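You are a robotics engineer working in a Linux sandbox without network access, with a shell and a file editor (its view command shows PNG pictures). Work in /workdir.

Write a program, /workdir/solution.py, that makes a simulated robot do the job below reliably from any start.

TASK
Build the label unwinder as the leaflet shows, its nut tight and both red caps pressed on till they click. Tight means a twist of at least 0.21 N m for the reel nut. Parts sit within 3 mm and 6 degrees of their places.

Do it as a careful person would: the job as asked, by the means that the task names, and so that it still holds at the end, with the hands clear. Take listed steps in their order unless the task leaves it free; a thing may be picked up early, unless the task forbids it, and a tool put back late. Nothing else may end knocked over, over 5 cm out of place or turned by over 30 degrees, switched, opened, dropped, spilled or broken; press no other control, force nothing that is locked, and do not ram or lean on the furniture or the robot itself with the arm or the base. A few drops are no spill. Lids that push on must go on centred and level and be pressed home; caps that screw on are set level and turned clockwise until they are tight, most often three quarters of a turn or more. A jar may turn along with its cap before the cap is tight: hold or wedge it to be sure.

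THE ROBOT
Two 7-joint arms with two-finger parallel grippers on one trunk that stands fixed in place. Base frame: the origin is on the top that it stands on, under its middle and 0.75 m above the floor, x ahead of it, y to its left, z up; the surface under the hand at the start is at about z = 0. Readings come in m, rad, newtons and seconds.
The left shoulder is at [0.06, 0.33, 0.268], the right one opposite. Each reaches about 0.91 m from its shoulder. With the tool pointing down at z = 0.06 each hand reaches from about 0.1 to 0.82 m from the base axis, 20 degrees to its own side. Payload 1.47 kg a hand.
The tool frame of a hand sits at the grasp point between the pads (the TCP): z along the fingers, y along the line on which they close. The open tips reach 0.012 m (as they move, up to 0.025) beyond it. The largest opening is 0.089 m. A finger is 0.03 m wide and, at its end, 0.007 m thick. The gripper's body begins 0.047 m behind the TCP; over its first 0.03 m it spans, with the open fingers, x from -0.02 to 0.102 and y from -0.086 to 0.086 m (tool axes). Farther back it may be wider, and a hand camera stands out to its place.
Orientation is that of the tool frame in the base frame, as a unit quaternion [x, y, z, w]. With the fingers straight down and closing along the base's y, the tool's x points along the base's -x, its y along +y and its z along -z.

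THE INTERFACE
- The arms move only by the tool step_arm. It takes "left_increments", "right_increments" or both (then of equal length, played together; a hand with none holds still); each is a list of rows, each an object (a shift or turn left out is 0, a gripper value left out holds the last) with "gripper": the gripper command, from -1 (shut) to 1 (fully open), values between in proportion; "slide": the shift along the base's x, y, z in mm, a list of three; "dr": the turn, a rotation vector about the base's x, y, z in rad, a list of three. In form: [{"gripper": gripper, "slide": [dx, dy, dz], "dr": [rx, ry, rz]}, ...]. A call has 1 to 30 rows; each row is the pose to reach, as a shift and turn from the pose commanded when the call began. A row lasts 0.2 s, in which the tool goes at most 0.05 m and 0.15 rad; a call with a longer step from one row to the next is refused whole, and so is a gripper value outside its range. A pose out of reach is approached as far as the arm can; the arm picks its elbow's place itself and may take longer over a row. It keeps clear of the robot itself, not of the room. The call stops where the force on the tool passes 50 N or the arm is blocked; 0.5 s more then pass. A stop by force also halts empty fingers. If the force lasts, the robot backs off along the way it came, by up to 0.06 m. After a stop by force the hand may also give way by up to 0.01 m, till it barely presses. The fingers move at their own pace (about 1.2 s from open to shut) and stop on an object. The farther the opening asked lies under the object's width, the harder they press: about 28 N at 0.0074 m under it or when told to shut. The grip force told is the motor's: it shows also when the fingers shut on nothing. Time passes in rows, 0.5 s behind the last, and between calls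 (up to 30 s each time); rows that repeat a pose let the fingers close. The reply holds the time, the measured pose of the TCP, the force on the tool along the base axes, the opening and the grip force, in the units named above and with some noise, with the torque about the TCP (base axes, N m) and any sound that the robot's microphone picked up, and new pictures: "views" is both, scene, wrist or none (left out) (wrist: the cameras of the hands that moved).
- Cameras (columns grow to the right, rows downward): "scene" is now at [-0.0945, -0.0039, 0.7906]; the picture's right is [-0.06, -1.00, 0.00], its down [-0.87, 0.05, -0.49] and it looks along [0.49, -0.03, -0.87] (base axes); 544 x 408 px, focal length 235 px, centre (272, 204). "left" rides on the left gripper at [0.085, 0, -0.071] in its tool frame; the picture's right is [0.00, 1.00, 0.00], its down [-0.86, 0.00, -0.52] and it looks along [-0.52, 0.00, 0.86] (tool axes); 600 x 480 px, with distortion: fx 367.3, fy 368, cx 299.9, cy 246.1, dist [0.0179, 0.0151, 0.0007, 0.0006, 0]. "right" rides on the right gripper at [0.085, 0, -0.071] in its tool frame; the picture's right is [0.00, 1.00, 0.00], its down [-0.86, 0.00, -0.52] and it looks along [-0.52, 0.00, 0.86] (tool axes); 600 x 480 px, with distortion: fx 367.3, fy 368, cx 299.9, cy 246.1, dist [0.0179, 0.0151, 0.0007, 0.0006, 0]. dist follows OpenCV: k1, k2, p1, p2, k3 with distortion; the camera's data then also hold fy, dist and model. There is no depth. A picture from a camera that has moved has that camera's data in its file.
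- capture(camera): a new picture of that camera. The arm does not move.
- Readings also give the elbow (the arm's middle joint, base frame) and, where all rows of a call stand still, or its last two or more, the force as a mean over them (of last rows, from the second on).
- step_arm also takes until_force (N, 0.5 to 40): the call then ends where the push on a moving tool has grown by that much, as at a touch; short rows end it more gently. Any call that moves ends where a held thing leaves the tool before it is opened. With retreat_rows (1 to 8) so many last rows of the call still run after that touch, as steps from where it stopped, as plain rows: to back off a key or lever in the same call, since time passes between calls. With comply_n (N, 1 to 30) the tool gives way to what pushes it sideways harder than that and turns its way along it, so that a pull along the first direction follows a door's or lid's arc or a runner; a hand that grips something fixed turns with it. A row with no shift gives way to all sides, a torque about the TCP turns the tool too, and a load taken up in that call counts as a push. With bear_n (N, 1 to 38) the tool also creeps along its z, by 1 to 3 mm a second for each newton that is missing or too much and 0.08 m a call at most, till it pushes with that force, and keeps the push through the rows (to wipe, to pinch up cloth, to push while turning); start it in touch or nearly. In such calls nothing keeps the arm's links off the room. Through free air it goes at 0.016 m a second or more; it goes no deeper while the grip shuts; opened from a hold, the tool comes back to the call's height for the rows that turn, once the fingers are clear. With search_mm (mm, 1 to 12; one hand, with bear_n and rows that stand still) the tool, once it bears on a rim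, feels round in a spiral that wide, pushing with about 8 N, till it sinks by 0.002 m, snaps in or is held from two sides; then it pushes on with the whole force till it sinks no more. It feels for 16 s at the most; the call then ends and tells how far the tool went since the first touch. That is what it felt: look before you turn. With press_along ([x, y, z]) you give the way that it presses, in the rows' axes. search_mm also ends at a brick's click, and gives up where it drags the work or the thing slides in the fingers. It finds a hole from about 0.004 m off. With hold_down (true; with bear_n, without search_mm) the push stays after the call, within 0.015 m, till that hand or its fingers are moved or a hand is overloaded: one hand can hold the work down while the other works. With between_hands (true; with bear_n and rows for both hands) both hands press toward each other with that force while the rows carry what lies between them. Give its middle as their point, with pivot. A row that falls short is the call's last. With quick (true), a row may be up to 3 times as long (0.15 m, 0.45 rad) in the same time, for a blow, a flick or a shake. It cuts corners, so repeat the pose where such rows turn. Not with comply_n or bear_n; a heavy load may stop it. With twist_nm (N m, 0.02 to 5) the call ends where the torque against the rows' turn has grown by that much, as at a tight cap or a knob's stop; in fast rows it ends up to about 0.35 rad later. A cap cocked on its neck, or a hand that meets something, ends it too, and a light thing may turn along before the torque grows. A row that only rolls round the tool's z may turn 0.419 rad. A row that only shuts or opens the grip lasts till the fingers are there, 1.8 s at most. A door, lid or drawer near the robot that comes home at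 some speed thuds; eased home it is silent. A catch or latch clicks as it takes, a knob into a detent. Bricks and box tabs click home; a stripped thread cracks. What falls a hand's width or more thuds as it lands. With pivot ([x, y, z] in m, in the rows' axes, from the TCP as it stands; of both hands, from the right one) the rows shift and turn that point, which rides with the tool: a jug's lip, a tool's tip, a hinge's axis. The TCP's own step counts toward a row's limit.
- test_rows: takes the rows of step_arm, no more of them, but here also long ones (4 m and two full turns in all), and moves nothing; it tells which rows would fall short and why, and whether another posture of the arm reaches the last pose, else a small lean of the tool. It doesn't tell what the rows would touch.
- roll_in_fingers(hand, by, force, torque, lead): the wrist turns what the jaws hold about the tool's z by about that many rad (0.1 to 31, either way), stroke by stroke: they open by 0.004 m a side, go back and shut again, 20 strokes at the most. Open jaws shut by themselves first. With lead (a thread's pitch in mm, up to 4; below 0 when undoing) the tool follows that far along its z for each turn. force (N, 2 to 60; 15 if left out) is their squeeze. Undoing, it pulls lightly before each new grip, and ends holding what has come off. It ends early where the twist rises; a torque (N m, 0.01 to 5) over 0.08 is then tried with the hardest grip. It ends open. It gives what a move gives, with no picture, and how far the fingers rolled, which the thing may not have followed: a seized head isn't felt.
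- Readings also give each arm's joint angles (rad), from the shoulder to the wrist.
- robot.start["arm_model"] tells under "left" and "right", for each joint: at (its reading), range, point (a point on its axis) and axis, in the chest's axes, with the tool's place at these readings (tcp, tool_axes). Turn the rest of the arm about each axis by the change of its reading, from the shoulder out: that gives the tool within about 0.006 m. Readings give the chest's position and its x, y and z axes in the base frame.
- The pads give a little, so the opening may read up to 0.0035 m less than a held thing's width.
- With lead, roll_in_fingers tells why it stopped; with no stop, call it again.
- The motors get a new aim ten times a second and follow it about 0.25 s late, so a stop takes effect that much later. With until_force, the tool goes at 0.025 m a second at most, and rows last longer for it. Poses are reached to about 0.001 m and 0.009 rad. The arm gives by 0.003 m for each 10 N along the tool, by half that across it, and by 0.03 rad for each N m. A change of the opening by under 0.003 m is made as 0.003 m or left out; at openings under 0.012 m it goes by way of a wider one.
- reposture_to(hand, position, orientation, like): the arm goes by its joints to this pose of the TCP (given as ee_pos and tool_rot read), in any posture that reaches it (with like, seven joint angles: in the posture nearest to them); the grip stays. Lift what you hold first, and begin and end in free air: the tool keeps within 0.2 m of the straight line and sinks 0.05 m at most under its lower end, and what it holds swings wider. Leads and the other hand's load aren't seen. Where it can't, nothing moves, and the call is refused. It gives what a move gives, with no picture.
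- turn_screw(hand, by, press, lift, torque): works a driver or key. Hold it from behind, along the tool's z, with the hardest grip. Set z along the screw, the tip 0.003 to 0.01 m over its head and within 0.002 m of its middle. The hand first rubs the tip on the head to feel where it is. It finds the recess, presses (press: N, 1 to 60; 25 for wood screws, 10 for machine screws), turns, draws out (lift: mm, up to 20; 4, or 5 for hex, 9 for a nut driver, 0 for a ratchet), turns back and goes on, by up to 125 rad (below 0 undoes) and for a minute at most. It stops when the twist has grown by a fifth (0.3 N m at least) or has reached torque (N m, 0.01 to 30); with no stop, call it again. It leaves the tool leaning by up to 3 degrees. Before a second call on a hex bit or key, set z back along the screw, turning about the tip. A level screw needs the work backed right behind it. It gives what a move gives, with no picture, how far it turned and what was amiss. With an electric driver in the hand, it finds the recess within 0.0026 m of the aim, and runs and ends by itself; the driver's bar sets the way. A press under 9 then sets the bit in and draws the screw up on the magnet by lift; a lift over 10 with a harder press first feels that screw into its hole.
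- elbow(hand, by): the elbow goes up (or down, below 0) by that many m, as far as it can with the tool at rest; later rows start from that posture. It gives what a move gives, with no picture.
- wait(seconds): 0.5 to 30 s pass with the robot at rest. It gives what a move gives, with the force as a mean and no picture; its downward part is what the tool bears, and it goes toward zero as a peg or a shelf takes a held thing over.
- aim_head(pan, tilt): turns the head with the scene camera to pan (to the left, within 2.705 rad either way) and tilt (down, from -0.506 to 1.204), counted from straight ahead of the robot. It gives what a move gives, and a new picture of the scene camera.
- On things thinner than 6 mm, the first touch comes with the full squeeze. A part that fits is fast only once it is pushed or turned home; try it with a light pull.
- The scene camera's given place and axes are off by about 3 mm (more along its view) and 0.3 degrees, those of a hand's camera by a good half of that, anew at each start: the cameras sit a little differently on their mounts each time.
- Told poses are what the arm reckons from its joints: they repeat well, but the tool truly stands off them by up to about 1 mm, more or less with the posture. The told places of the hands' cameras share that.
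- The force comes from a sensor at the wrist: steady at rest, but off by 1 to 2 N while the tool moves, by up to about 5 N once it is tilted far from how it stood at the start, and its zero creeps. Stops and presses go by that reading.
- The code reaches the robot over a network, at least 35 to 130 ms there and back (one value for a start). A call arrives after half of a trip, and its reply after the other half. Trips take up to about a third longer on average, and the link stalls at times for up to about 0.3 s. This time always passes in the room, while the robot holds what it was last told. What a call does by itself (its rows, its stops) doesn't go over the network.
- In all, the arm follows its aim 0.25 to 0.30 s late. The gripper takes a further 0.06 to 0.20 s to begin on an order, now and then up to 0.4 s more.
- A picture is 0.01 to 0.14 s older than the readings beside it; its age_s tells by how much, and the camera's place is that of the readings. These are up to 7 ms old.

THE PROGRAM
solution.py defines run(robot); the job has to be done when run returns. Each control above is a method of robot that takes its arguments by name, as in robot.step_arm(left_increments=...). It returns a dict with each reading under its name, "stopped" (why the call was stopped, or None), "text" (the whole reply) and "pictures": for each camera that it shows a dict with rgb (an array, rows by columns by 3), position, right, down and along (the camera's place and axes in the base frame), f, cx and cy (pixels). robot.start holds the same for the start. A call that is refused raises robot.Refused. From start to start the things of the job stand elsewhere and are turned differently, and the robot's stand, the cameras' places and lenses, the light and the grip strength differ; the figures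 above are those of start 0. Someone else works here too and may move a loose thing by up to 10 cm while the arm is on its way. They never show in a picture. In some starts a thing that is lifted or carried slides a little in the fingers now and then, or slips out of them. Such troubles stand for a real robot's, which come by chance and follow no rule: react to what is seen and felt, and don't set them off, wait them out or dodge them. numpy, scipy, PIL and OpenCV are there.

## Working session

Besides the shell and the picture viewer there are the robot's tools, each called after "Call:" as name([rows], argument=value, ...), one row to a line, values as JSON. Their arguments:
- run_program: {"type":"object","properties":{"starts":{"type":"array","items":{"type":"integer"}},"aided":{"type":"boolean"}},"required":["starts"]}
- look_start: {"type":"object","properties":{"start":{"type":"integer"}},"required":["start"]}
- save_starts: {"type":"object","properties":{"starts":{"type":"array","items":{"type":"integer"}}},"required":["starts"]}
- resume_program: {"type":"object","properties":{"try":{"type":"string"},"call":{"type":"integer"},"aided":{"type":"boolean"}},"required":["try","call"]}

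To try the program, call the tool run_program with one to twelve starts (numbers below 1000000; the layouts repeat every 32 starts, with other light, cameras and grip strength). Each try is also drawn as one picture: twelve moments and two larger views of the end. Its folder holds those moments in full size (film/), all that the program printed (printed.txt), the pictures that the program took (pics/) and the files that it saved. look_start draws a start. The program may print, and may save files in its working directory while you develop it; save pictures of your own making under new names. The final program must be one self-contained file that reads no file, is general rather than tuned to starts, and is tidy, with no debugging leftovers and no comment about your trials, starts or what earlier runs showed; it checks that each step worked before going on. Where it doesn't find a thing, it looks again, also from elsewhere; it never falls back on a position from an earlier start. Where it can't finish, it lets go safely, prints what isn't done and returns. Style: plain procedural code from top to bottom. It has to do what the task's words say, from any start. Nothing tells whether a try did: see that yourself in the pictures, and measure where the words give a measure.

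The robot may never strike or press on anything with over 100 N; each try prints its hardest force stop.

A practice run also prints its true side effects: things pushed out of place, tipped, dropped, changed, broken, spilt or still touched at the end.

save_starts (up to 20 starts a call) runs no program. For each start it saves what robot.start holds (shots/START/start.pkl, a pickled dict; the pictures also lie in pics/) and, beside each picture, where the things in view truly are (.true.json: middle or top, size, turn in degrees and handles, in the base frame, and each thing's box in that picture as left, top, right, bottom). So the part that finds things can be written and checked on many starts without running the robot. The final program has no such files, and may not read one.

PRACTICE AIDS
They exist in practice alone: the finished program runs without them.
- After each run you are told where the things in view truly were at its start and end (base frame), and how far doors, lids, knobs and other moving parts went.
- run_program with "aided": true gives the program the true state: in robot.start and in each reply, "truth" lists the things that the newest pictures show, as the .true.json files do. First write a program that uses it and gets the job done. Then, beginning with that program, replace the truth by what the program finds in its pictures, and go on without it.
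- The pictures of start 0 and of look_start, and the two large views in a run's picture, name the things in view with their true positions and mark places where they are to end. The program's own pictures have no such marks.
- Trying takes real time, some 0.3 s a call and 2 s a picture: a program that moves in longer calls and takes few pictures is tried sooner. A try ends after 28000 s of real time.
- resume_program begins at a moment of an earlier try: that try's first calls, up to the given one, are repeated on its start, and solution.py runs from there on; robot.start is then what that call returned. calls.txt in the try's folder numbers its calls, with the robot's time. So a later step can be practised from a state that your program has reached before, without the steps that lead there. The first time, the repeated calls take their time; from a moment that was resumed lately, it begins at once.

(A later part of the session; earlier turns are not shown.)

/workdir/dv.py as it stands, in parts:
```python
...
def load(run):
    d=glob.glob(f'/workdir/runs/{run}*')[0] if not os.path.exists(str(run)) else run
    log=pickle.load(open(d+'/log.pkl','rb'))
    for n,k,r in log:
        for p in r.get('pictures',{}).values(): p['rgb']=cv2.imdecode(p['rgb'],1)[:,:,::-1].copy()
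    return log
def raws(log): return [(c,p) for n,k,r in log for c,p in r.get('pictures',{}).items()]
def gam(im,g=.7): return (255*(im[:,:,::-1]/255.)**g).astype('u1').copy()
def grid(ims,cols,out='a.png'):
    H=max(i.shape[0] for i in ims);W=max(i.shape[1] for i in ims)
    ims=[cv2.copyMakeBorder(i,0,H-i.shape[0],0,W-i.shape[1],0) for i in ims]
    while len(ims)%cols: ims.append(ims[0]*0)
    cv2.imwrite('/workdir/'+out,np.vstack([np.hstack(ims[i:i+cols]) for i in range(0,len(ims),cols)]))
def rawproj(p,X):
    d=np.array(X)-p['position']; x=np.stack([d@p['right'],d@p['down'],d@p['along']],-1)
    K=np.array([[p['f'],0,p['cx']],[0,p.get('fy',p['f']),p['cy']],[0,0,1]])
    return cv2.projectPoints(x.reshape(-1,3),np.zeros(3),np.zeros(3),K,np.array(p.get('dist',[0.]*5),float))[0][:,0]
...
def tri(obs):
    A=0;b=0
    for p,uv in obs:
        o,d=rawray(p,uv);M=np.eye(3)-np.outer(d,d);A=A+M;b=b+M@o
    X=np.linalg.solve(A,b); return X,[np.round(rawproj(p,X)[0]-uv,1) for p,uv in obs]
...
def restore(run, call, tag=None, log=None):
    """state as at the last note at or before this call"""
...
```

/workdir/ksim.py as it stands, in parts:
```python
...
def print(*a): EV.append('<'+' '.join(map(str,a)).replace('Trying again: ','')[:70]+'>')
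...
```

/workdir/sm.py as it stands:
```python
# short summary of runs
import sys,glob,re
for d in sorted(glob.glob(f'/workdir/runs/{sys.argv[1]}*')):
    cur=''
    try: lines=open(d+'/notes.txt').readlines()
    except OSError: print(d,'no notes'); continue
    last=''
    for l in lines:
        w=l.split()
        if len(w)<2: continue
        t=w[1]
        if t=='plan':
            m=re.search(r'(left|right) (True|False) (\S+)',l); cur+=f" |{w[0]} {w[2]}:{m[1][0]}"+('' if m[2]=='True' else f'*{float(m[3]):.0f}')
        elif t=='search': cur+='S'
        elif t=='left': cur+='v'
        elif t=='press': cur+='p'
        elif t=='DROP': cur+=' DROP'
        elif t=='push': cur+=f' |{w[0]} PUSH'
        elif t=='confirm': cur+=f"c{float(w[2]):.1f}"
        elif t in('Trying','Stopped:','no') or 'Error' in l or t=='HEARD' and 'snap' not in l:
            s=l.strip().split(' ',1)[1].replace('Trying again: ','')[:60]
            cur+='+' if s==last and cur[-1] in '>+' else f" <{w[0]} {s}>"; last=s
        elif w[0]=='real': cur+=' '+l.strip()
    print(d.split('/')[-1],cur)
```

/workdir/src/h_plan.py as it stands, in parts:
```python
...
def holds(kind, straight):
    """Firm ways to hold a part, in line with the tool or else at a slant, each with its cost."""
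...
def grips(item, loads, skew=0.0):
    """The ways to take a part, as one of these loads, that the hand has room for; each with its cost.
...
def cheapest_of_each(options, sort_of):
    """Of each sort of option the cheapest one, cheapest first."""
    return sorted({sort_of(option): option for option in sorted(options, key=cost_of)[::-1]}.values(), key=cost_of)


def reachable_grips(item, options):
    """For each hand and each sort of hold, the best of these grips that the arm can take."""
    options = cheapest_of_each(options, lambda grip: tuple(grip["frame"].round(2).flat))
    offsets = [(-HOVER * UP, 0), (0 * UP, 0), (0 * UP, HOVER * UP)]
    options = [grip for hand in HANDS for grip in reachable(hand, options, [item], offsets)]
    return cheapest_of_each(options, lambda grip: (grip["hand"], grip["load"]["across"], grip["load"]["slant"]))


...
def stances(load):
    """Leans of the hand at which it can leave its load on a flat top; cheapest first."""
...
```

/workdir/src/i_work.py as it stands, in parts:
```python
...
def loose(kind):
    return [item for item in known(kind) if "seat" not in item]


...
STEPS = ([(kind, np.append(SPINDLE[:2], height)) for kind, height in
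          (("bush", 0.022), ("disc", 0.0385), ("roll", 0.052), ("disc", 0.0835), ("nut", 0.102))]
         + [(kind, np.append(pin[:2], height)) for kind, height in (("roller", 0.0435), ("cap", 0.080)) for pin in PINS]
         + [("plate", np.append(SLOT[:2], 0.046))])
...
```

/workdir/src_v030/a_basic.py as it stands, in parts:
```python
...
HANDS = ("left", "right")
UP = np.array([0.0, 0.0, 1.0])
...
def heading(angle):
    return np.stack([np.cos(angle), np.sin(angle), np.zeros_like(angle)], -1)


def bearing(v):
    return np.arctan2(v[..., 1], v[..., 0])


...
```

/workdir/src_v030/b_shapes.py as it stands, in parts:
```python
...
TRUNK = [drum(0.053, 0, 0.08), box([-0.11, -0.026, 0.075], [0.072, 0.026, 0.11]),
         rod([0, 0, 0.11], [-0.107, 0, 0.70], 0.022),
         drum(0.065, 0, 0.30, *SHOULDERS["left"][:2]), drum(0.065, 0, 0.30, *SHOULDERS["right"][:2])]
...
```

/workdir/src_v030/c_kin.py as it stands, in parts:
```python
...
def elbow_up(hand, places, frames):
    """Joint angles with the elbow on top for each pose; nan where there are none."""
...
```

Call:
run_program(starts=[321,322,323,324,325,330,337,343], aided=true)

```text
start 321: the program ran to its end; ended at 734 s after 352 calls; force stops 0; side effects: none; picture: runs/031_start321/film.png
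truly, at the start (base frame, m): unwinder base middle [0.32, -0.125, 0.054], turned 179.0 degrees; reel disc middle [0.136, 0.165, 0.019], turned -40.0 degrees; reel disc middle [0.229, 0.088, 0.019], turned -40.0 degrees; pickup label roll middle [0.074, 0.089, 0.029], turned -40.0 degrees; brass bush middle [0.115, -0.049, 0.006], turned 153.0 degrees; guide roller middle [0.506, -0.181, 0.036], turned -167.0 degrees; guide roller middle [0.579, -0.179, 0.036], turned -46.0 degrees; peel plate middle [0.628, -0.236, 0.038], turned -32.0 degrees; reel nut middle [0.618, -0.305, 0.016], turned -71.0 degrees; pin cap middle [0.611, -0.215, 0.016], turned 2.0 degrees; pin cap middle [0.499, -0.283, 0.016], turned 163.0 degrees; unwinder leaflet middle [0.495, 0.094, 0.133], turned -41.0 degrees; guide board middle [0.556, -0.238, 0.012], turned -32.0 degrees; reel board middle [0.157, 0.096, 0.004], turned -40.0 degrees; right window handle middle [0.496, 0.326, 0.527], turned to 0.0 degrees (shut 0.0, open 90.0)
truly, at the end (base frame, m): unwinder base middle [0.32, -0.125, 0.054], turned 179.0 degrees; reel disc middle [0.369, -0.126, 0.083], turned -113.0 degrees; reel disc middle [0.369, -0.126, 0.038], turned -72.0 degrees; guide roller middle [0.26, -0.101, 0.044], turned 158.0 degrees; guide roller middle [0.283, -0.156, 0.044], turned 41.0 degrees; peel plate middle [0.219, -0.151, 0.046], turned -2.0 degrees; reel nut middle [0.37, -0.126, 0.102], turned -65.0 degrees; pin cap middle [0.284, -0.156, 0.08], turned -75.0 degrees; right window handle middle [0.496, 0.326, 0.527], turned to 0.0 degrees (shut 0.0, open 90.0)
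truly, parts that move: right window handle turns from 0 (shut) to 90 (open) degrees: 0 at the start, 0 to 0 on the way, 0 at the end
The unwinder is built.

start 322: the program ran to its end; ended at 705 s after 305 calls; force stops 0; side effects: none; picture: runs/031_start322/film.png
truly, at the start (base frame, m): unwinder base middle [0.264, -0.073, 0.054], turned -149.0 degrees; reel disc middle [0.143, 0.202, 0.019], turned -42.0 degrees; reel disc middle [0.231, 0.121, 0.019], turned -42.0 degrees; pickup label roll middle [0.076, 0.13, 0.029], turned -42.0 degrees; brass bush middle [0.129, 0.084, 0.014], turned 100.0 degrees; guide roller middle [0.468, -0.136, 0.009], turned -142.0 degrees; guide roller middle [0.384, -0.299, 0.009], turned -59.0 degrees; peel plate middle [0.563, -0.29, 0.038], turned -53.0 degrees; reel nut middle [0.511, -0.224, 0.016], turned -8.0 degrees; pin cap middle [0.473, -0.331, 0.016], turned 52.0 degrees; pin cap middle [0.511, -0.279, 0.016], turned 165.0 degrees; unwinder leaflet middle [0.536, 0.054, 0.133], turned -55.0 degrees; guide board middle [0.495, -0.266, 0.012], turned -53.0 degrees
truly, at the end (base frame, m): unwinder base middle [0.264, -0.073, 0.054], turned -149.0 degrees; reel disc middle [0.306, -0.047, 0.083], turned -116.0 degrees; reel disc middle [0.306, -0.047, 0.038], turned -67.0 degrees; guide roller middle [0.201, -0.086, 0.044], turned 86.0 degrees; guide roller middle [0.251, -0.119, 0.044], turned 151.0 degrees; peel plate middle [0.193, -0.15, 0.046], turned -149.0 degrees; reel nut middle [0.306, -0.047, 0.102], turned -79.0 degrees; pin cap middle [0.201, -0.086, 0.08], turned 71.0 degrees; pin cap middle [0.251, -0.119, 0.08], turned 179.0 degrees
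The unwinder is built.

start 323: the program ran to its end; ended at 666 s after 294 calls; force stops 0; side effects: none; picture: runs/031_start323/film.png
truly, at the start (base frame, m): unwinder base middle [0.316, -0.15, 0.054], turned 89.0 degrees; reel disc middle [0.15, 0.144, 0.019], turned -50.0 degrees; reel disc middle [0.228, 0.052, 0.019], turned -50.0 degrees; pickup label roll middle [0.075, 0.08, 0.029], turned -50.0 degrees; brass bush middle [0.121, -0.04, 0.012], turned 178.0 degrees; guide roller middle [0.528, -0.326, 0.036], turned -123.0 degrees; guide roller middle [0.502, -0.208, 0.028], turned 42.0 degrees; peel plate middle [0.556, -0.344, 0.038], turned -50.0 degrees; reel nut middle [0.475, -0.336, 0.016], turned -129.0 degrees; pin cap middle [0.433, -0.293, 0.016], turned -51.0 degrees; pin cap middle [0.571, -0.383, 0.008], turned 97.0 degrees; unwinder leaflet middle [0.492, 0.023, 0.133], turned -47.0 degrees; right window handle middle [0.532, 0.24, 0.527], turned to 0.0 degrees (shut 0.0, open 90.0); guide board middle [0.487, -0.324, 0.012], turned -50.0 degrees; reel board middle [0.158, 0.072, 0.004], turned -50.0 degrees
truly, at the end (base frame, m): unwinder base middle [0.316, -0.15, 0.054], turned 89.0 degrees; reel disc middle [0.315, -0.2, 0.083], turned -114.0 degrees; reel disc middle [0.316, -0.2, 0.038], turned -118.0 degrees; guide roller middle [0.286, -0.114, 0.044], turned -83.0 degrees; guide roller middle [0.339, -0.09, 0.044], turned 111.0 degrees; peel plate middle [0.289, -0.049, 0.046], turned -91.0 degrees; reel nut middle [0.316, -0.2, 0.102], turned -112.0 degrees; pin cap middle [0.339, -0.09, 0.08], turned -11.0 degrees; pin cap middle [0.285, -0.114, 0.08], turned -19.0 degrees; right window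 handle middle [0.532, 0.24, 0.527], turned to 0.0 degrees (shut 0.0, open 90.0)
truly, parts that move: right window handle turns from 0 (shut) to 90 (open) degrees: 0 at the start, 0 to 0 on the way, 0 at the end
The unwinder is built.

start 324: the program ran to its end; ended at 2004 s after 779 calls; force stops 0; side effects: none; picture: runs/031_start324/film.png
truly, at the start (base frame, m): unwinder base middle [0.299, -0.033, 0.054], turned -174.0 degrees; reel disc middle [0.315, 0.412, 0.019], turned 136.0 degrees; reel disc middle [0.346, 0.238, 0.019], turned -81.0 degrees; pickup label roll middle [0.237, 0.277, 0.029], turned -79.0 degrees; brass bush middle [0.209, 0.202, 0.012], turned 92.0 degrees; guide roller middle [0.453, -0.131, 0.036], turned -100.0 degrees; guide roller middle [0.475, -0.225, 0.036], turned -176.0 degrees; peel plate middle [0.461, -0.269, 0.038], turned -77.0 degrees; reel nut middle [0.313, -0.139, 0.012], turned 83.0 degrees; pin cap middle [0.325, -0.23, 0.008], turned -37.0 degrees; pin cap middle [0.408, -0.179, 0.016], turned 137.0 degrees; unwinder leaflet middle [0.578, 0.078, 0.133], turned -74.0 degrees; guide board middle [0.409, -0.22, 0.012], turned -77.0 degrees; reel board middle [0.297, 0.291, 0.004], turned -81.0 degrees
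truly, at the end (base frame, m): unwinder base middle [0.299, -0.033, 0.054], turned -174.0 degrees; reel disc middle [0.349, -0.029, 0.084], turned 174.0 degrees; reel disc middle [0.35, -0.028, 0.039], turned -132.0 degrees; pickup label roll middle [0.35, -0.028, 0.052], turned -30.0 degrees; guide roller middle [0.453, -0.131, 0.036], turned -100.0 degrees; guide roller middle [0.475, -0.225, 0.036], turned -176.0 degrees; peel plate middle [0.461, -0.269, 0.038], turned -77.0 degrees; reel nut middle [0.358, -0.07, 0.084], turned 69.0 degrees; pin cap middle [0.325, -0.23, 0.008], turned -37.0 degrees; pin cap middle [0.408, -0.179, 0.016], turned 137.0 degrees
Stopped: the nut could not be fitted. Not fitted: nut, roller, roller, cap, cap, plate.

start 325: the program ran to its end; ended at 809 s after 413 calls; force stops 0; side effects: none; picture: runs/031_start325/film.png
truly, at the start (base frame, m): unwinder base middle [0.335, -0.102, 0.054], turned -43.0 degrees; reel disc middle [0.141, 0.153, 0.019], turned -44.0 degrees; reel disc middle [0.228, 0.071, 0.019], turned -44.0 degrees; pickup label roll middle [0.074, 0.082, 0.029], turned -44.0 degrees; brass bush middle [0.144, 0.014, 0.014], turned -102.0 degrees; guide roller middle [0.503, -0.165, 0.036], turned -107.0 degrees; guide roller middle [0.545, -0.214, 0.036], turned -22.0 degrees; peel plate middle [0.588, -0.29, 0.038], turned -45.0 degrees; reel nut middle [0.652, -0.279, 0.013], turned -66.0 degrees; pin cap middle [0.491, -0.346, 0.016], turned -163.0 degrees; pin cap middle [0.492, -0.258, 0.016], turned -170.0 degrees; unwinder leaflet middle [0.502, 0.063, 0.133], turned -45.0 degrees; guide board middle [0.517, -0.277, 0.012], turned -45.0 degrees; right window handle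 middle [0.514, 0.289, 0.527], turned to 0.0 degrees (shut 0.0, open 90.0); reel board middle [0.157, 0.083, 0.004], turned -44.0 degrees
truly, at the end (base frame, m): unwinder base middle [0.334, -0.102, 0.054], turned -43.0 degrees; reel disc middle [0.298, -0.069, 0.083], turned -48.0 degrees; reel disc middle [0.298, -0.068, 0.038], turned -85.0 degrees; guide roller middle [0.364, -0.159, 0.044], turned 53.0 degrees; guide roller middle [0.382, -0.102, 0.044], turned 9.0 degrees; peel plate middle [0.427, -0.149, 0.046], turned 137.0 degrees; reel nut middle [0.298, -0.068, 0.102], turned -37.0 degrees; pin cap middle [0.363, -0.159, 0.08], turned -159.0 degrees; pin cap middle [0.382, -0.103, 0.08], turned 175.0 degrees; right window handle middle [0.514, 0.289, 0.527], turned to 0.0 degrees (shut 0.0, open 90.0)
truly, parts that move: right window handle turns from 0 (shut) to 90 (open) degrees: 0 at the start, 0 to 0 on the way, 0 at the end
The unwinder is built.

start 330: the program ran to its end; ended at 626 s after 267 calls; force stops 0; side effects: none; picture: runs/031_start330/film.png
truly, at the start (base frame, m): unwinder base middle [0.409, -0.114, 0.054], turned -32.0 degrees; reel disc middle [0.167, 0.145, 0.019], turned 53.0 degrees; reel disc middle [0.272, 0.052, 0.019], turned -42.0 degrees; pickup label roll middle [0.117, 0.059, 0.029], turned -42.0 degrees; brass bush middle [0.163, -0.021, 0.014], turned -2.0 degrees; guide roller middle [0.593, -0.4, 0.036], turned 84.0 degrees; guide roller middle [0.528, -0.338, 0.036], turned 158.0 degrees; peel plate middle [0.637, -0.315, 0.038], turned -45.0 degrees; reel nut middle [0.557, -0.294, 0.016], turned -154.0 degrees; pin cap middle [0.68, -0.328, 0.008], turned -160.0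 degrees; pin cap middle [0.55, -0.244, 0.016], turned 127.0 degrees; unwinder leaflet middle [0.551, 0.042, 0.133], turned -44.0 degrees; reel board middle [0.2, 0.062, 0.004], turned -42.0 degrees; right window handle middle [0.562, 0.265, 0.527], turned to 0.0 degrees (shut 0.0, open 90.0); guide board middle [0.566, -0.301, 0.012], turned -45.0 degrees
truly, at the end (base frame, m): unwinder base middle [0.409, -0.114, 0.054], turned -32.0 degrees; reel disc middle [0.366, -0.087, 0.083], turned 38.0 degrees; reel disc middle [0.366, -0.087, 0.038], turned -47.0 degrees; guide roller middle [0.455, -0.105, 0.044], turned 135.0 degrees; guide roller middle [0.448, -0.164, 0.044], turned -153.0 degrees; peel plate middle [0.509, -0.143, 0.046], turned 148.0 degrees; reel nut middle [0.366, -0.087, 0.102], turned -173.0 degrees; pin cap middle [0.455, -0.106, 0.08], turned -100.0 degrees; pin cap middle [0.447, -0.165, 0.08], turned 107.0 degrees; right window handle middle [0.562, 0.265, 0.527], turned to 0.0 degrees (shut 0.0, open 90.0)
truly, parts that move: right window handle turns from 0 (shut) to 90 (open) degrees: 0 at the start, 0 to 0 on the way, 0 at the end
The unwinder is built.

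start 337: the program ran to its end; ended at 3603 s after 1339 calls; force stops 0; side effects: un nut on the floor; picture: runs/031_start337/film.png
truly, at the start (base frame, m): unwinder base middle [0.279, -0.063, 0.054], turned -49.0 degrees; reel disc middle [0.382, 0.27, 0.019], turned -94.0 degrees; reel disc middle [0.373, 0.15, 0.019], turned -94.0 degrees; pickup label roll middle [0.285, 0.277, 0.029], turned -94.0 degrees; brass bush middle [0.198, 0.165, 0.006], turned -53.0 degrees; guide roller middle [0.283, -0.315, 0.036], turned 82.0 degrees; guide roller middle [0.366, -0.285, 0.036], turned 177.0 degrees; peel plate middle [0.359, -0.364, 0.038], turned -91.0 degrees; reel nut middle [0.291, -0.227, 0.016], turned -94.0 degrees; pin cap middle [0.348, -0.39, 0.016], turned -156.0 degrees; unwinder leaflet middle [0.558, -0.033, 0.133], turned -88.0 degrees; reel board middle [0.338, 0.213, 0.004], turned -94.0 degrees; guide board middle [0.32, -0.303, 0.012], turned -91.0 degrees; right window handle middle [0.729, 0.089, 0.527], turned to 0.0 degrees (shut 0.0, open 90.0)
truly, at the end (base frame, m): unwinder base middle [0.279, -0.063, 0.054], turned -49.0 degrees; reel disc middle [0.246, -0.025, 0.084], turned -158.0 degrees; reel disc middle [0.247, -0.025, 0.039], turned -135.0 degrees; pickup label roll middle [0.247, -0.025, 0.052], turned -162.0 degrees; guide roller middle [0.283, -0.315, 0.036], turned 82.0 degrees; guide roller middle [0.366, -0.285, 0.036], turned 177.0 degrees; peel plate middle [0.359, -0.364, 0.038], turned -91.0 degrees; pin cap middle [0.348, -0.39, 0.016], turned -156.0 degrees; pin cap middle [0.212, -0.385, 0.008], turned 88.0 degrees
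truly, parts that move: right window handle turns from 0 (shut) to 90 (open) degrees: 0 at the start, 0 to 0 on the way, 0 at the end
Stopped: the nut could not be fitted. Not fitted: nut, roller, roller, cap, cap, plate.

start 343: the program ran to its end; ended at 116 s after 70 calls; force stops 0; side effects: none; picture: runs/031_start343/film.png
truly, at the start (base frame, m): unwinder base middle [0.321, -0.173, 0.054], turned 62.0 degrees; reel disc middle [0.182, 0.154, 0.019], turned -49.0 degrees; reel disc middle [0.261, 0.064, 0.019], turned -49.0 degrees; pickup label roll middle [0.108, 0.09, 0.029], turned -49.0 degrees; brass bush middle [0.123, -0.05, 0.006], turned 32.0 degrees; guide roller middle [0.525, -0.328, 0.036], turned 166.0 degrees; guide roller middle [0.494, -0.172, 0.009], turned 40.0 degrees; peel plate middle [0.591, -0.342, 0.038], turned -50.0 degrees; reel nut middle [0.459, -0.244, 0.009], turned -125.0 degrees; pin cap middle [0.641, -0.333, 0.008], turned 131.0 degrees; pin cap middle [0.549, -0.428, 0.008], turned -143.0 degrees; unwinder leaflet middle [0.523, 0.025, 0.133], turned -49.0 degrees; right window handle middle [0.564, 0.242, 0.527], turned to 0.0 degrees (shut 0.0, open 90.0); guide board middle [0.521, -0.322, 0.012], turned -50.0 degrees; reel board middle [0.191, 0.083, 0.004], turned -49.0 degrees
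truly, at the end (base frame, m): unwinder base middle [0.321, -0.173, 0.054], turned 62.0 degrees; reel disc middle [0.182, 0.154, 0.019], turned -49.0 degrees; reel disc middle [0.261, 0.064, 0.019], turned -49.0 degrees; pickup label roll middle [0.108, 0.09, 0.029], turned -49.0 degrees; brass bush middle [0.072, 0.011, 0.006], turned 34.0 degrees; guide roller middle [0.525, -0.328, 0.036], turned 166.0 degrees; guide roller middle [0.494, -0.172, 0.009], turned 40.0 degrees; peel plate middle [0.591, -0.342, 0.038], turned -50.0 degrees; reel nut middle [0.459, -0.244, 0.009], turned -125.0 degrees; pin cap middle [0.641, -0.333, 0.008], turned 131.0 degrees; pin cap middle [0.549, -0.428, 0.008], turned -143.0 degrees; right window handle middle [0.564, 0.242, 0.527], turned to 0.0 degrees (shut 0.0, open 90.0)
truly, parts that move: right window handle turns from 0 (shut) to 90 (open) degrees: 0 at the start, 0 to 0 on the way, 0 at the end
Stopped: the bush could not be fitted. Not fitted: bush, disc, roll, disc, nut, roller, roller, cap, cap, plate.
```

```bash
cd /workdir; python3 sm.py 031 2>&1 | cut -c1-700; tail -30 runs/031_start343/notes.txt | cut -c1-160; grep -v 'regrasps [0-9]* $' ks_a.txt ks_b.txt | cut -c1-330; grep -c . ks_a.txt ks_b.txt
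```

```text
031_start321  |18 bush:r DROPvc0.9 |39 disc:r DROPvc0.7 |64 roll:r DROPvc0.8 |84 disc:r DROPc0.7 |103 nut:r DROPc0.8c0.8c0.8 |136 roller:r DROPvc0.9c0.8 |162 roller:r DROPvc0.9c0.8 |187 cap:r DROPvc0.9ppc0.9 |218 cap:r <233 HEARD thud> DROPvc0.3c0.3 <244 the cap is not on its post.> |248 cap:l*90 |274 cap:r*75 |298 cap:rvvSvppc0.9 |325 plate:rvvSvc0.7c0.8 real 1593s cpu 103s
031_start322  |25 bush:rvvSvc0.9 |45 disc:r DROPvc0.8 |66 roll:r DROPvc0.8 |86 disc:r DROPvc0.8 |106 nut:r DROPc0.8c0.9c0.8 |143 roller:r*135 |164 roller:r DROPvc0.8 |184 roller:r*55 |205 roller:r DROPvc0.9 |225 cap:r DROPc0.8pc0.9 |253 cap:rvvpc0.9 |278 plate:rvvSvc0.8c0.9 real 1522s cpu 98s
031_start323  |25 bush:r*-35 <33 the fingers did not get round the bush.> |44 bush:l DROPvc0.9 |71 disc:lvc0.8 |90 roll:r DROPvc0.9 |113 disc:r DROPvc0.7 |133 nut:r DROPvc0.9c0.9c0.8 |167 roller:r DROPvc0.9 |187 roller:rvc0.9 |206 cap:r DROPvc0.9c0.9ppc0.9 |242 cap:r DROPvc0.9pc0.9 |273 plate:r DROPc0.7 real 1408s cpu 76s
031_start324  |26 bush:r*-20 |45 bush:r DROPvc0.9 |65 disc:r DROPc0.8 |92 roll:r*-20 |112 roll:rvc0.9 |131 disc:l DROPvc0.7 |158 nut:l*-35 |179 nut:l DROPc0.2c0.2 <204 the nut is not on its post.> <280 no nut is to be found.>+++++++ <778 Stopped: the nut could not be fitted. Not fitted: nut, rolle> real 3877s cpu 1037s
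031_start325  |27 bush:r DROPvc0.9 |47 disc:r DROPvc0.8 |68 roll:r DROPvc0.8 |88 disc:r DROPvc0.7 |108 nut:r*75 |130 nut:rvvc0.8 |155 roller:r DROPvc0.9c0.8 |180 roller:r DROPvc0.9c0.8 |205 cap:r DROPvc0.2c0.3 <231 the cap is not on its post.> |243 cap:r*-180 <249 the fingers did not get round the cap.> |253 cap:r*-180 |272 cap:rvvSvpc0.9 |299 cap:r*160 |321 cap:r*90 |340 cap:r*75 |362 cap:r DROPvc0.9ppc0.9 |392 plate:r DROPc0.8 real 1740s cpu 110s
031_start330  |17 bush:r <32 HEARD thud> DROPvc0.9 |37 disc:rvc0.7 |58 roll:r DROPvc0.8 |78 disc:r DROPvc0.7 |98 nut:r DROPvc0.8c0.8c0.8 |132 roller:r DROPvc0.9 |152 roller:rvc0.9c0.9 |182 cap:r DROPvc0.9ppc0.9 |213 cap:r DROPvc0.9ppc0.9 |245 plate:r DROPvc0.8 real 1421s cpu 62s
031_start337  |17 bush:r DROPvc0.9c0.9 |42 disc:r DROPc0.7 |61 roll:r DROPvc0.8 |81 disc:r DROPvc0.7 |101 nut:l <123 HEARD thud, thud> DROPc0.3c0.2 <133 the nut is not on its post.> <208 no nut is to be found.>+++++++ <1338 Stopped: the nut could not be fitted. Not fitted: nut, rolle> real 6427s cpu 1967s
031_start343  |17 bush:r <25 the fingers did not get round the bush.> <40 there is no way to take the bush.>+++++++ <68 Stopped: the bush could not be fitted. Not fitted: bush, dis> real 219s cpu 41s
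17 board reel board s=0.86 d=[-5.9 -5.5 -1.8] rot=[ -0.1  -0.1 178.8]
17 spot disc [183.4 154.4  18.5] ax[-0.0, -0.0, 1.0] s=0.81
17 spot disc [261.8  63.6  18.5] ax[-0.0, 0.0, 1.0] s=0.82
17 ends roll 4.832 0
17 spot roll [108.8  89.9  29. ] ax[0.0, 0.0, 1.0] s=0.81
17 spot bush [123.5 -51.2   6. ] ax[-0.0, 0.0, 1.0] s=0.91
17 plan bush [123.5 -51.2   6. ] ax[-0.0, 0.0, 1.0] s=0.91 right True 0 [ 0.   0.  21.2] 0.048 0.9224
20 hover bush s=0.90 d=[-0.2  0.7 -0.1] rot=[-0.  0.  0.]
23 grip right [-0.3 -0.5 -0.3] 0 None
25 Trying again: the fingers did not get round the bush.
31 inspect bush [123.5 -51.2   6. ] ax[0.0, 0.0, 1.0] s=0.00
36 spot bush [72.8 11.1  5.7] ax[0.06, 0.04, 1.0] s=0.85
40 inspect bush [73.  11.4  6. ] ax[-0.0, -0.0, 1.0] s=0.89
40 Trying again: there is no way to take the bush.
44 inspect bush [72.8 11.3  6. ] ax[-0.0, -0.0, 1.0] s=0.88
44 Trying again: there is no way to take the bush.
48 inspect bush [72.8 11.4  6. ] ax[-0.0, -0.0, 1.0] s=0.90
48 Trying again: there is no way to take the bush.
52 inspect bush [72.8 11.2  6. ] ax[-0.0, -0.0, 1.0] s=0.91
52 Trying again: there is no way to take the bush.
56 inspect bush [72.9 11.3  6. ] ax[-0.0, -0.0, 1.0] s=0.89
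56 Trying again: there is no way to take the bush.
60 inspect bush [73.  11.5  6. ] ax[-0.0, -0.0, 1.0] s=0.89
60 Trying again: there is no way to take the bush.
64 inspect bush [72.8 11.3  6. ] ax[-0.0, -0.0, 1.0] s=0.89
64 Trying again: there is no way to take the bush.
68 inspect bush [72.8 11.2  6. ] ax[-0.0, -0.0, 1.0] s=0.89
68 Trying again: there is no way to take the bush.
68 Stopped: the bush could not be fitted. Not fitted: bush, disc, roll, disc, nut, roller, roller, cap, cap, plate.
real 219s cpu 41s
ks_b.txt:2155 ok 87s 222 regrasps 3 |bush:l |disc:l |roll:l*-35 <no clear way for the left arm.> |roll:l*-35 |roll:l |disc:l*20 |disc:l |nut:r |roller:r |cap:r |plate:r <The unwinder is built.>
ks_a.txt:80
ks_b.txt:80
```

View /workdir/runs/031_start343/film.png

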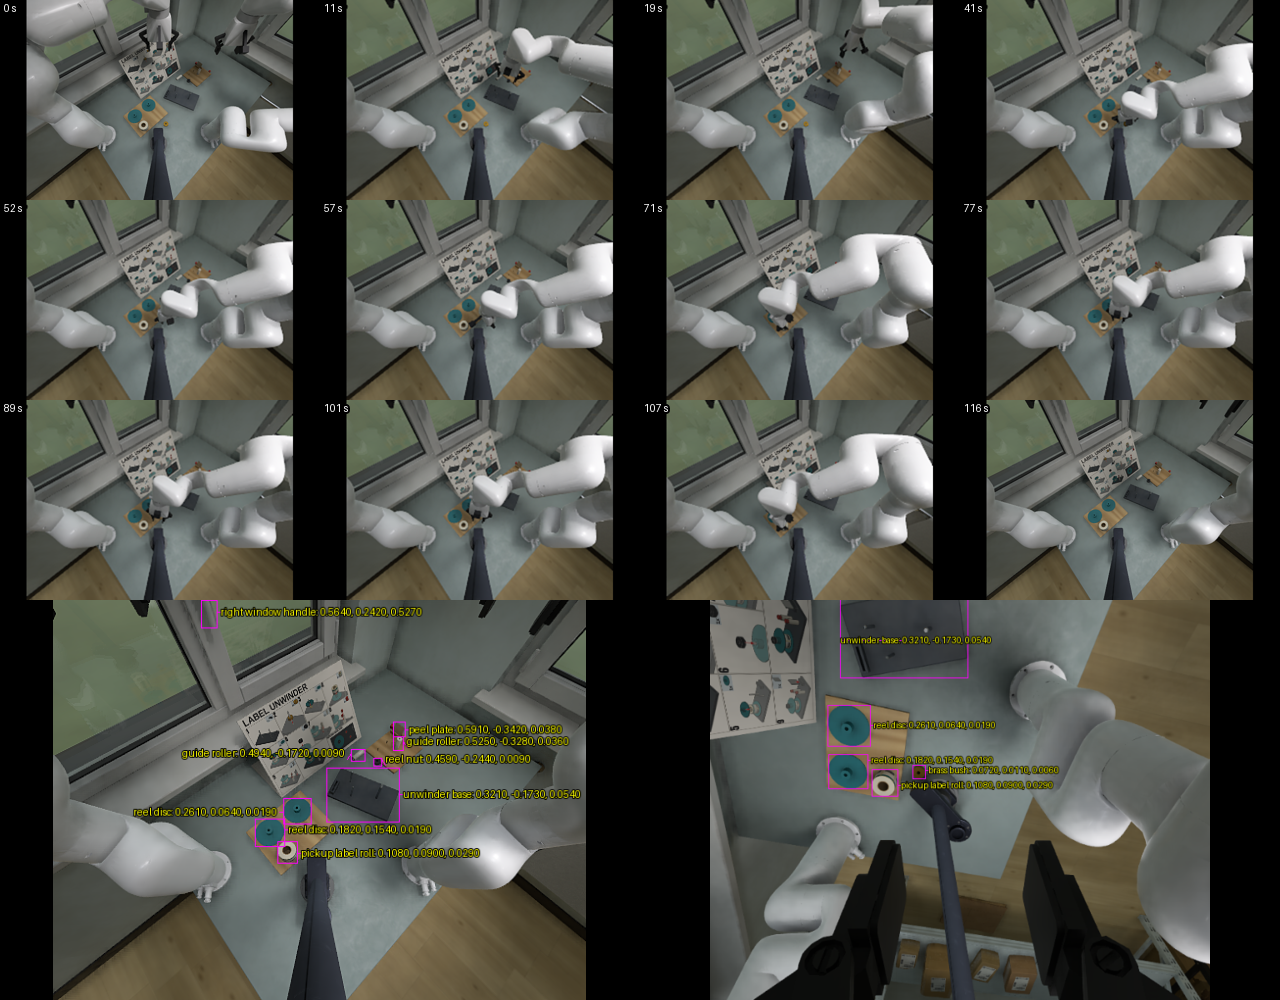

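```bash
cd /workdir && export OMP_NUM_THREADS=1 OPENBLAS_NUM_THREADS=1 && cat dv.py mont.py; ls runs/031_start343/pics | grep png | tr '\n' ' '; P=runs/031_start343/pics; python3 mont.py m.png 2 1 $(ls $P/*.png | tail -8 | head -4)
```

```text
import glob,pickle,cv2,numpy as np,os,sys
for f in sorted(glob.glob('/workdir/src/[a-y]_*.py')): exec(compile(open(f).read(),f,'exec'))
np.set_printoptions(precision=4,suppress=True,linewidth=200)
def load(run):
    d=glob.glob(f'/workdir/runs/{run}*')[0] if not os.path.exists(str(run)) else run
    log=pickle.load(open(d+'/log.pkl','rb'))
    for n,k,r in log:
        for p in r.get('pictures',{}).values(): p['rgb']=cv2.imdecode(p['rgb'],1)[:,:,::-1].copy()
    return log
def raws(log): return [(c,p) for n,k,r in log for c,p in r.get('pictures',{}).items()]
def gam(im,g=.7): return (255*(im[:,:,::-1]/255.)**g).astype('u1').copy()
def grid(ims,cols,out='a.png'):
    H=max(i.shape[0] for i in ims);W=max(i.shape[1] for i in ims)
    ims=[cv2.copyMakeBorder(i,0,H-i.shape[0],0,W-i.shape[1],0) for i in ims]
    while len(ims)%cols: ims.append(ims[0]*0)
    cv2.imwrite('/workdir/'+out,np.vstack([np.hstack(ims[i:i+cols]) for i in range(0,len(ims),cols)]))
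def rawproj(p,X):
    d=np.array(X)-p['position']; x=np.stack([d@p['right'],d@p['down'],d@p['along']],-1)
    K=np.array([[p['f'],0,p['cx']],[0,p.get('fy',p['f']),p['cy']],[0,0,1]])
    return cv2.projectPoints(x.reshape(-1,3),np.zeros(3),np.zeros(3),K,np.array(p.get('dist',[0.]*5),float))[0][:,0]
def rawray(p,uv):
    K=np.array([[p['f'],0,p['cx']],[0,p.get('fy',p['f']),p['cy']],[0,0,1]])
    x=cv2.undistortPoints(np.array([[uv]],float),K,np.array(p.get('dist',[0.]*5),float))[0,0]
    return np.array(p['position']),unit(x[0]*np.array(p['right'])+x[1]*np.array(p['down'])+p['along'])
def tri(obs):
    A=0;b=0
    for p,uv in obs:
        o,d=rawray(p,uv);M=np.eye(3)-np.outer(d,d);A=A+M;b=b+M@o
    X=np.linalg.solve(A,b); return X,[np.round(rawproj(p,X)[0]-uv,1) for p,uv in obs]
DATA=sorted(glob.glob('/workdir/runs/00[89]_start*'))
DATA=[d for d in DATA if os.path.exists(d+'/tags.pkl')]
def dataset(d):
    log=load(d); tags,th=pickle.load(open(d+'/tags.pkl','rb')); P=raws(log)[3:]
    state.update(reading=log[0][2],arm_model=log[0][2]['arm_model'],chest=np.array([0,0,.268]),things=th,load=dict(left=None,right=None))
    return [(t if t!='scene' else ('scene',None),c,p) for t,(c,p) in zip(tags,P)],th
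def crop(p,X,r,z):
    u=rawproj(p,[X])[0]; return cv2.resize(cv2.getRectSubPix(gam(p['rgb']),(2*r,2*r),(float(u[0]),float(u[1]))),None,fx=z,fy=z,interpolation=cv2.INTER_CUBIC)
def developed(d,M=None):
    """-> list of (tag,picture), truth things; sets state"""
    log=load(d); tags,th=pickle.load(open(d+'/tags.pkl','rb'))
    state.clear(); state.update({'arm_model':log[0][2]['arm_model'],'chest':np.array([0,0,.268]),'things':[],'load':dict(left=None,right=None),'mount':M or {},'table colour':{}})
    out=[]
    for n,k,r in log[1:]:
        if 'left_ee_pos' in r: state['reading']=r
        for c,p in r.get('pictures',{}).items():
            t=tags[len(out)]; out.append((t if t!='scene' else ('scene',None),develop(c,p)))
    return out,th
def draw(p,items,z=1,at=None,r=60,col=(0,255,255),occ=()):
    im=gam(p['rgb']); o=np.zeros(2)
    if at is not None:
        u=project(p,np.array(at))[0].round(); o=u-r; im=cv2.getRectSubPix(im,(2*r+1,2*r+1),(float(u[0]),float(u[1])))
    im=cv2.resize(im,None,fx=z,fy=z,interpolation=cv2.INTER_CUBIC)
    for it in items:
        X,_,_,_,seen=match_edges(it['kind'],it['place'][None],it['frame'][None],p,2,occ)
        for u in project(p,X[seen])[0]:
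            v=((u-o+.5)*z-.5).round().astype(int)
            if 0<=v[0]<im.shape[1] and 0<=v[1]<im.shape[0]: im[v[1]:v[1]+1+(z>2.5),v[0]:v[0]+1+(z>2.5)]=col
    return im
def note(*a): pass
def restore(run, call, tag=None, log=None):
    """state as at the last note at or before this call"""
    d=sorted(glob.glob(f'/workdir/runs/{run}*'))[0]
    log=log or load(d); S=[s for s in pickle.load(open(d+'/states.pkl','rb')) if s[0]<=call and (tag is None or s[1]==tag)]
    state.clear(); state['shunned']=dict(left=[],right=[]); state['room to the right']=.46; state.update(pickle.loads(S[-1][2]))
    first=next(i for i,(n,k,r) in enumerate(log) if n=='capture')
    def rd(i): return next(log[j][2] for j in range(i,-1,-1) if 'left_ee_pos' in log[j][2])
    def pic(i):
        keep=state.get('reading'); state['reading']=rd(i); (c,p),=log[i][2]['pictures'].items(); q=develop(c,p); state['reading']=keep; return q
    state['reading']=rd(call); state['pictures']=[pic(first)]
    return log,pic
import sys,cv2,numpy as np
# mont.py out cols scale files...
out,cols,sc=sys.argv[1],int(sys.argv[2]),float(sys.argv[3]); ims=[]
for f in sys.argv[4:]:
    im=cv2.imread(f); im=cv2.resize(im,None,fx=sc,fy=sc,interpolation=cv2.INTER_AREA if sc<1 else cv2.INTER_CUBIC); cv2.putText(im,f.split('/')[-1][:-4],(3,14),0,.45,(0,255,255),1); ims.append(im)
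H=max(i.shape[0] for i in ims);W=max(i.shape[1] for i in ims)
ims=[cv2.copyMakeBorder(i,0,H-i.shape[0],0,W-i.shape[1],0) for i in ims]
while len(ims)%cols: ims.append(ims[0]*0)
cv2.imwrite(out,np.vstack([np.hstack(ims[i:i+cols]) for i in range(0,len(ims),cols)]))
000_left.png 000_right.png 000_scene.png 003_scene.png 005_right.png 008_right.png 010_right.png 013_right.png 015_right.png 018_right.png 020_right.png 024_right.png 033_right.png 038_right.png 041_right.png 044_right.png 046_right.png 048_right.png 051_right.png 053_right.png 056_right.png 058_right.png 061_right.png 063_right.png 066_right.png 068_right.png 071_right.png 073_right.png 076_right.png 078_right.png 081_right.png 083_right.png 
```

View /workdir/m.png

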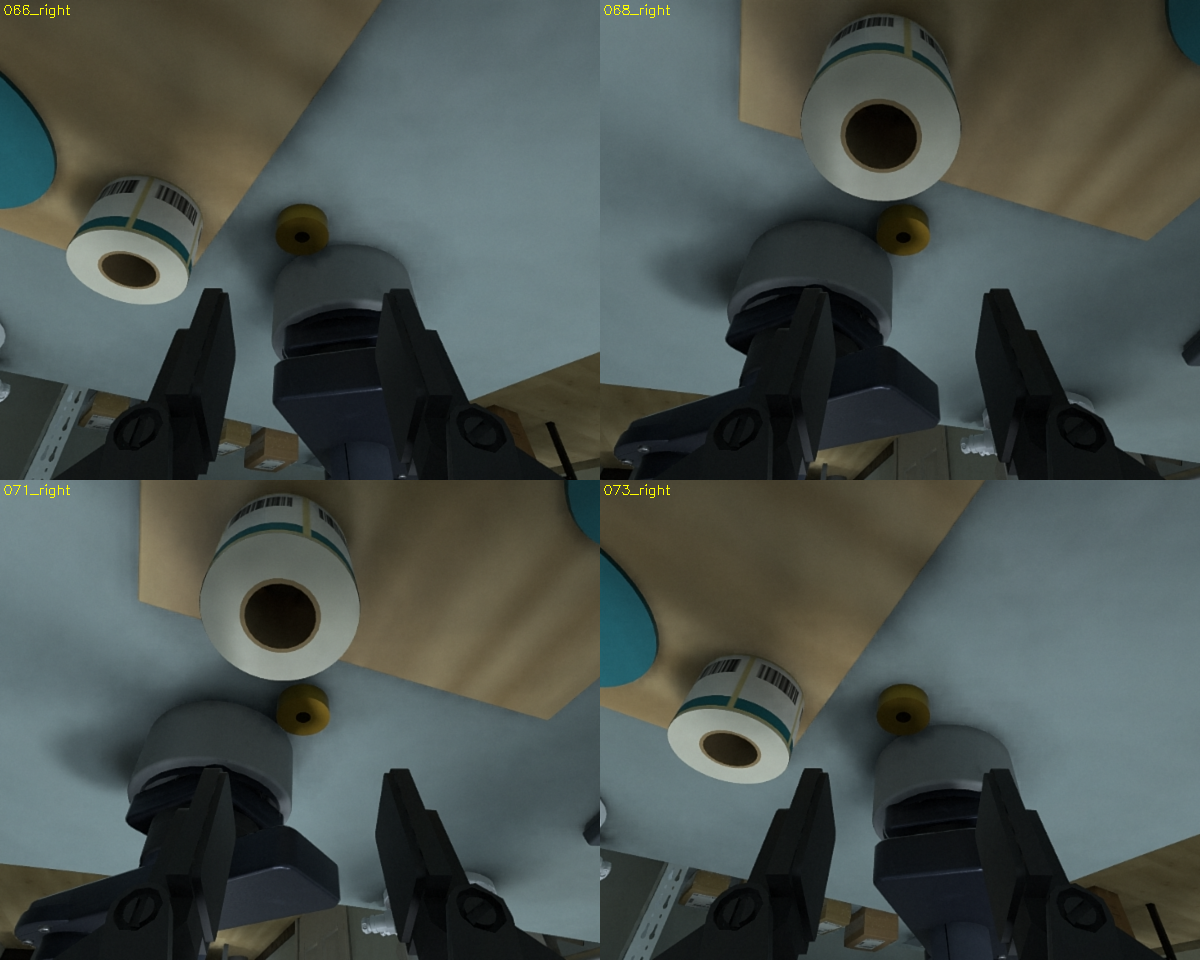

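```bash
cd /workdir && export OMP_NUM_THREADS=1 OPENBLAS_NUM_THREADS=1 && sed -i "s/state\['room to the right'\]=.46;/state['room to the right']=.46; state['way back']=dict(left=[],right=[]);/" dv.py && cat > q4.py <<'E'
from dv import *
import dv
log,pic=restore('031_start343',64,'inspect')
R=raws(log)[-8:-4]; P=[p for c,p in R]
for name,obs in dict(topfrontright=[(P[3],(401,430)),(P[2],(339,422))],topfrontleft=[(P[3],(274,403)),(P[2],(297,381))],botfrontleft=[(P[3],(277,361)),(P[2],(286,346))]).items(): print(name,tri(obs))
ims=[]
for p in P[2:]:
    im=gam(p['rgb'],.6)
    for s in TRUNK[:2]:
        if s['round']: L=[s['centre']+(heading(np.linspace(0,6.3,200))+z*UP)*s['half'] for z in (-1,0,1)]
        else: L=[s['centre']+np.linspace(a,b,40)*s['half'] for a in itertools.product((-1,1),repeat=3) for b in itertools.product((-1,1),repeat=3) if np.sum(np.array(a)!=b)==1]
        for u in rawproj(p,np.vstack(L)): cv2.circle(im,tuple(u.round().astype(int)),0,(0,255,255))
    ims.append(im)
grid(ims,2)
item=loose('bush')[0]; seat=STEPS[0][1]
for n,loads in (('straight',holds('bush',True)),('slant',holds('bush',False))):
    print(n,len(loads),sorted({round(np.degrees(l['slant'])) for l in loads}))
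    loads=[dict(load,cost=load['cost']+way['cost']) for load in loads for way in stances(load)[:1]]
    print(' with stance',len(loads),sorted({round(np.degrees(l['slant'])) for l in loads}))
    g=grips(item,loads); print(' grips',len(g),sorted({(round(np.degrees(x['load']['slant'])),round(np.degrees(bearing(x['frame'][:,2])))) for x in g}))
    print(' reach',len(reachable_grips(item,g)))
    for x in cheapest_of_each(g, lambda grip: tuple(grip["frame"].round(2).flat)):
        for h in HANDS: print('   ',h,x['frame'][:,2],x['frame'][2,0].round(2),elbow_up(h,x['place'],x['frame']))
E
python3 q4.py
```

```text
topfrontright (array([ 0.0721, -0.0255,  0.1146]), [array([ -9. , -22.8]), array([-1.7, 19.4])])
topfrontleft (array([0.0775, 0.0218, 0.1081]), [array([-1.6, -5.8]), array([-1.6,  6. ])])
botfrontleft (array([0.0728, 0.0224, 0.0894]), [array([-0.2, -0.6]), array([-0.2,  0.6])])
straight 21 [0]
 with stance 21 [0]
 grips 0 []
 reach 0
slant 958 [-180, -160, -150, -135, -110, -90, -75, -65, -55, -45, -35, -20, 20, 35, 45, 55, 65, 75, 90, 110, 135, 150, 160, 180]
 with stance 956 [-180, -160, -150, -135, -110, -90, -75, -65, -55, -45, -35, -20, 20, 35, 45, 55, 65, 75, 90, 110, 135, 150, 160, 180]
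 grips 0 []
 reach 0
```

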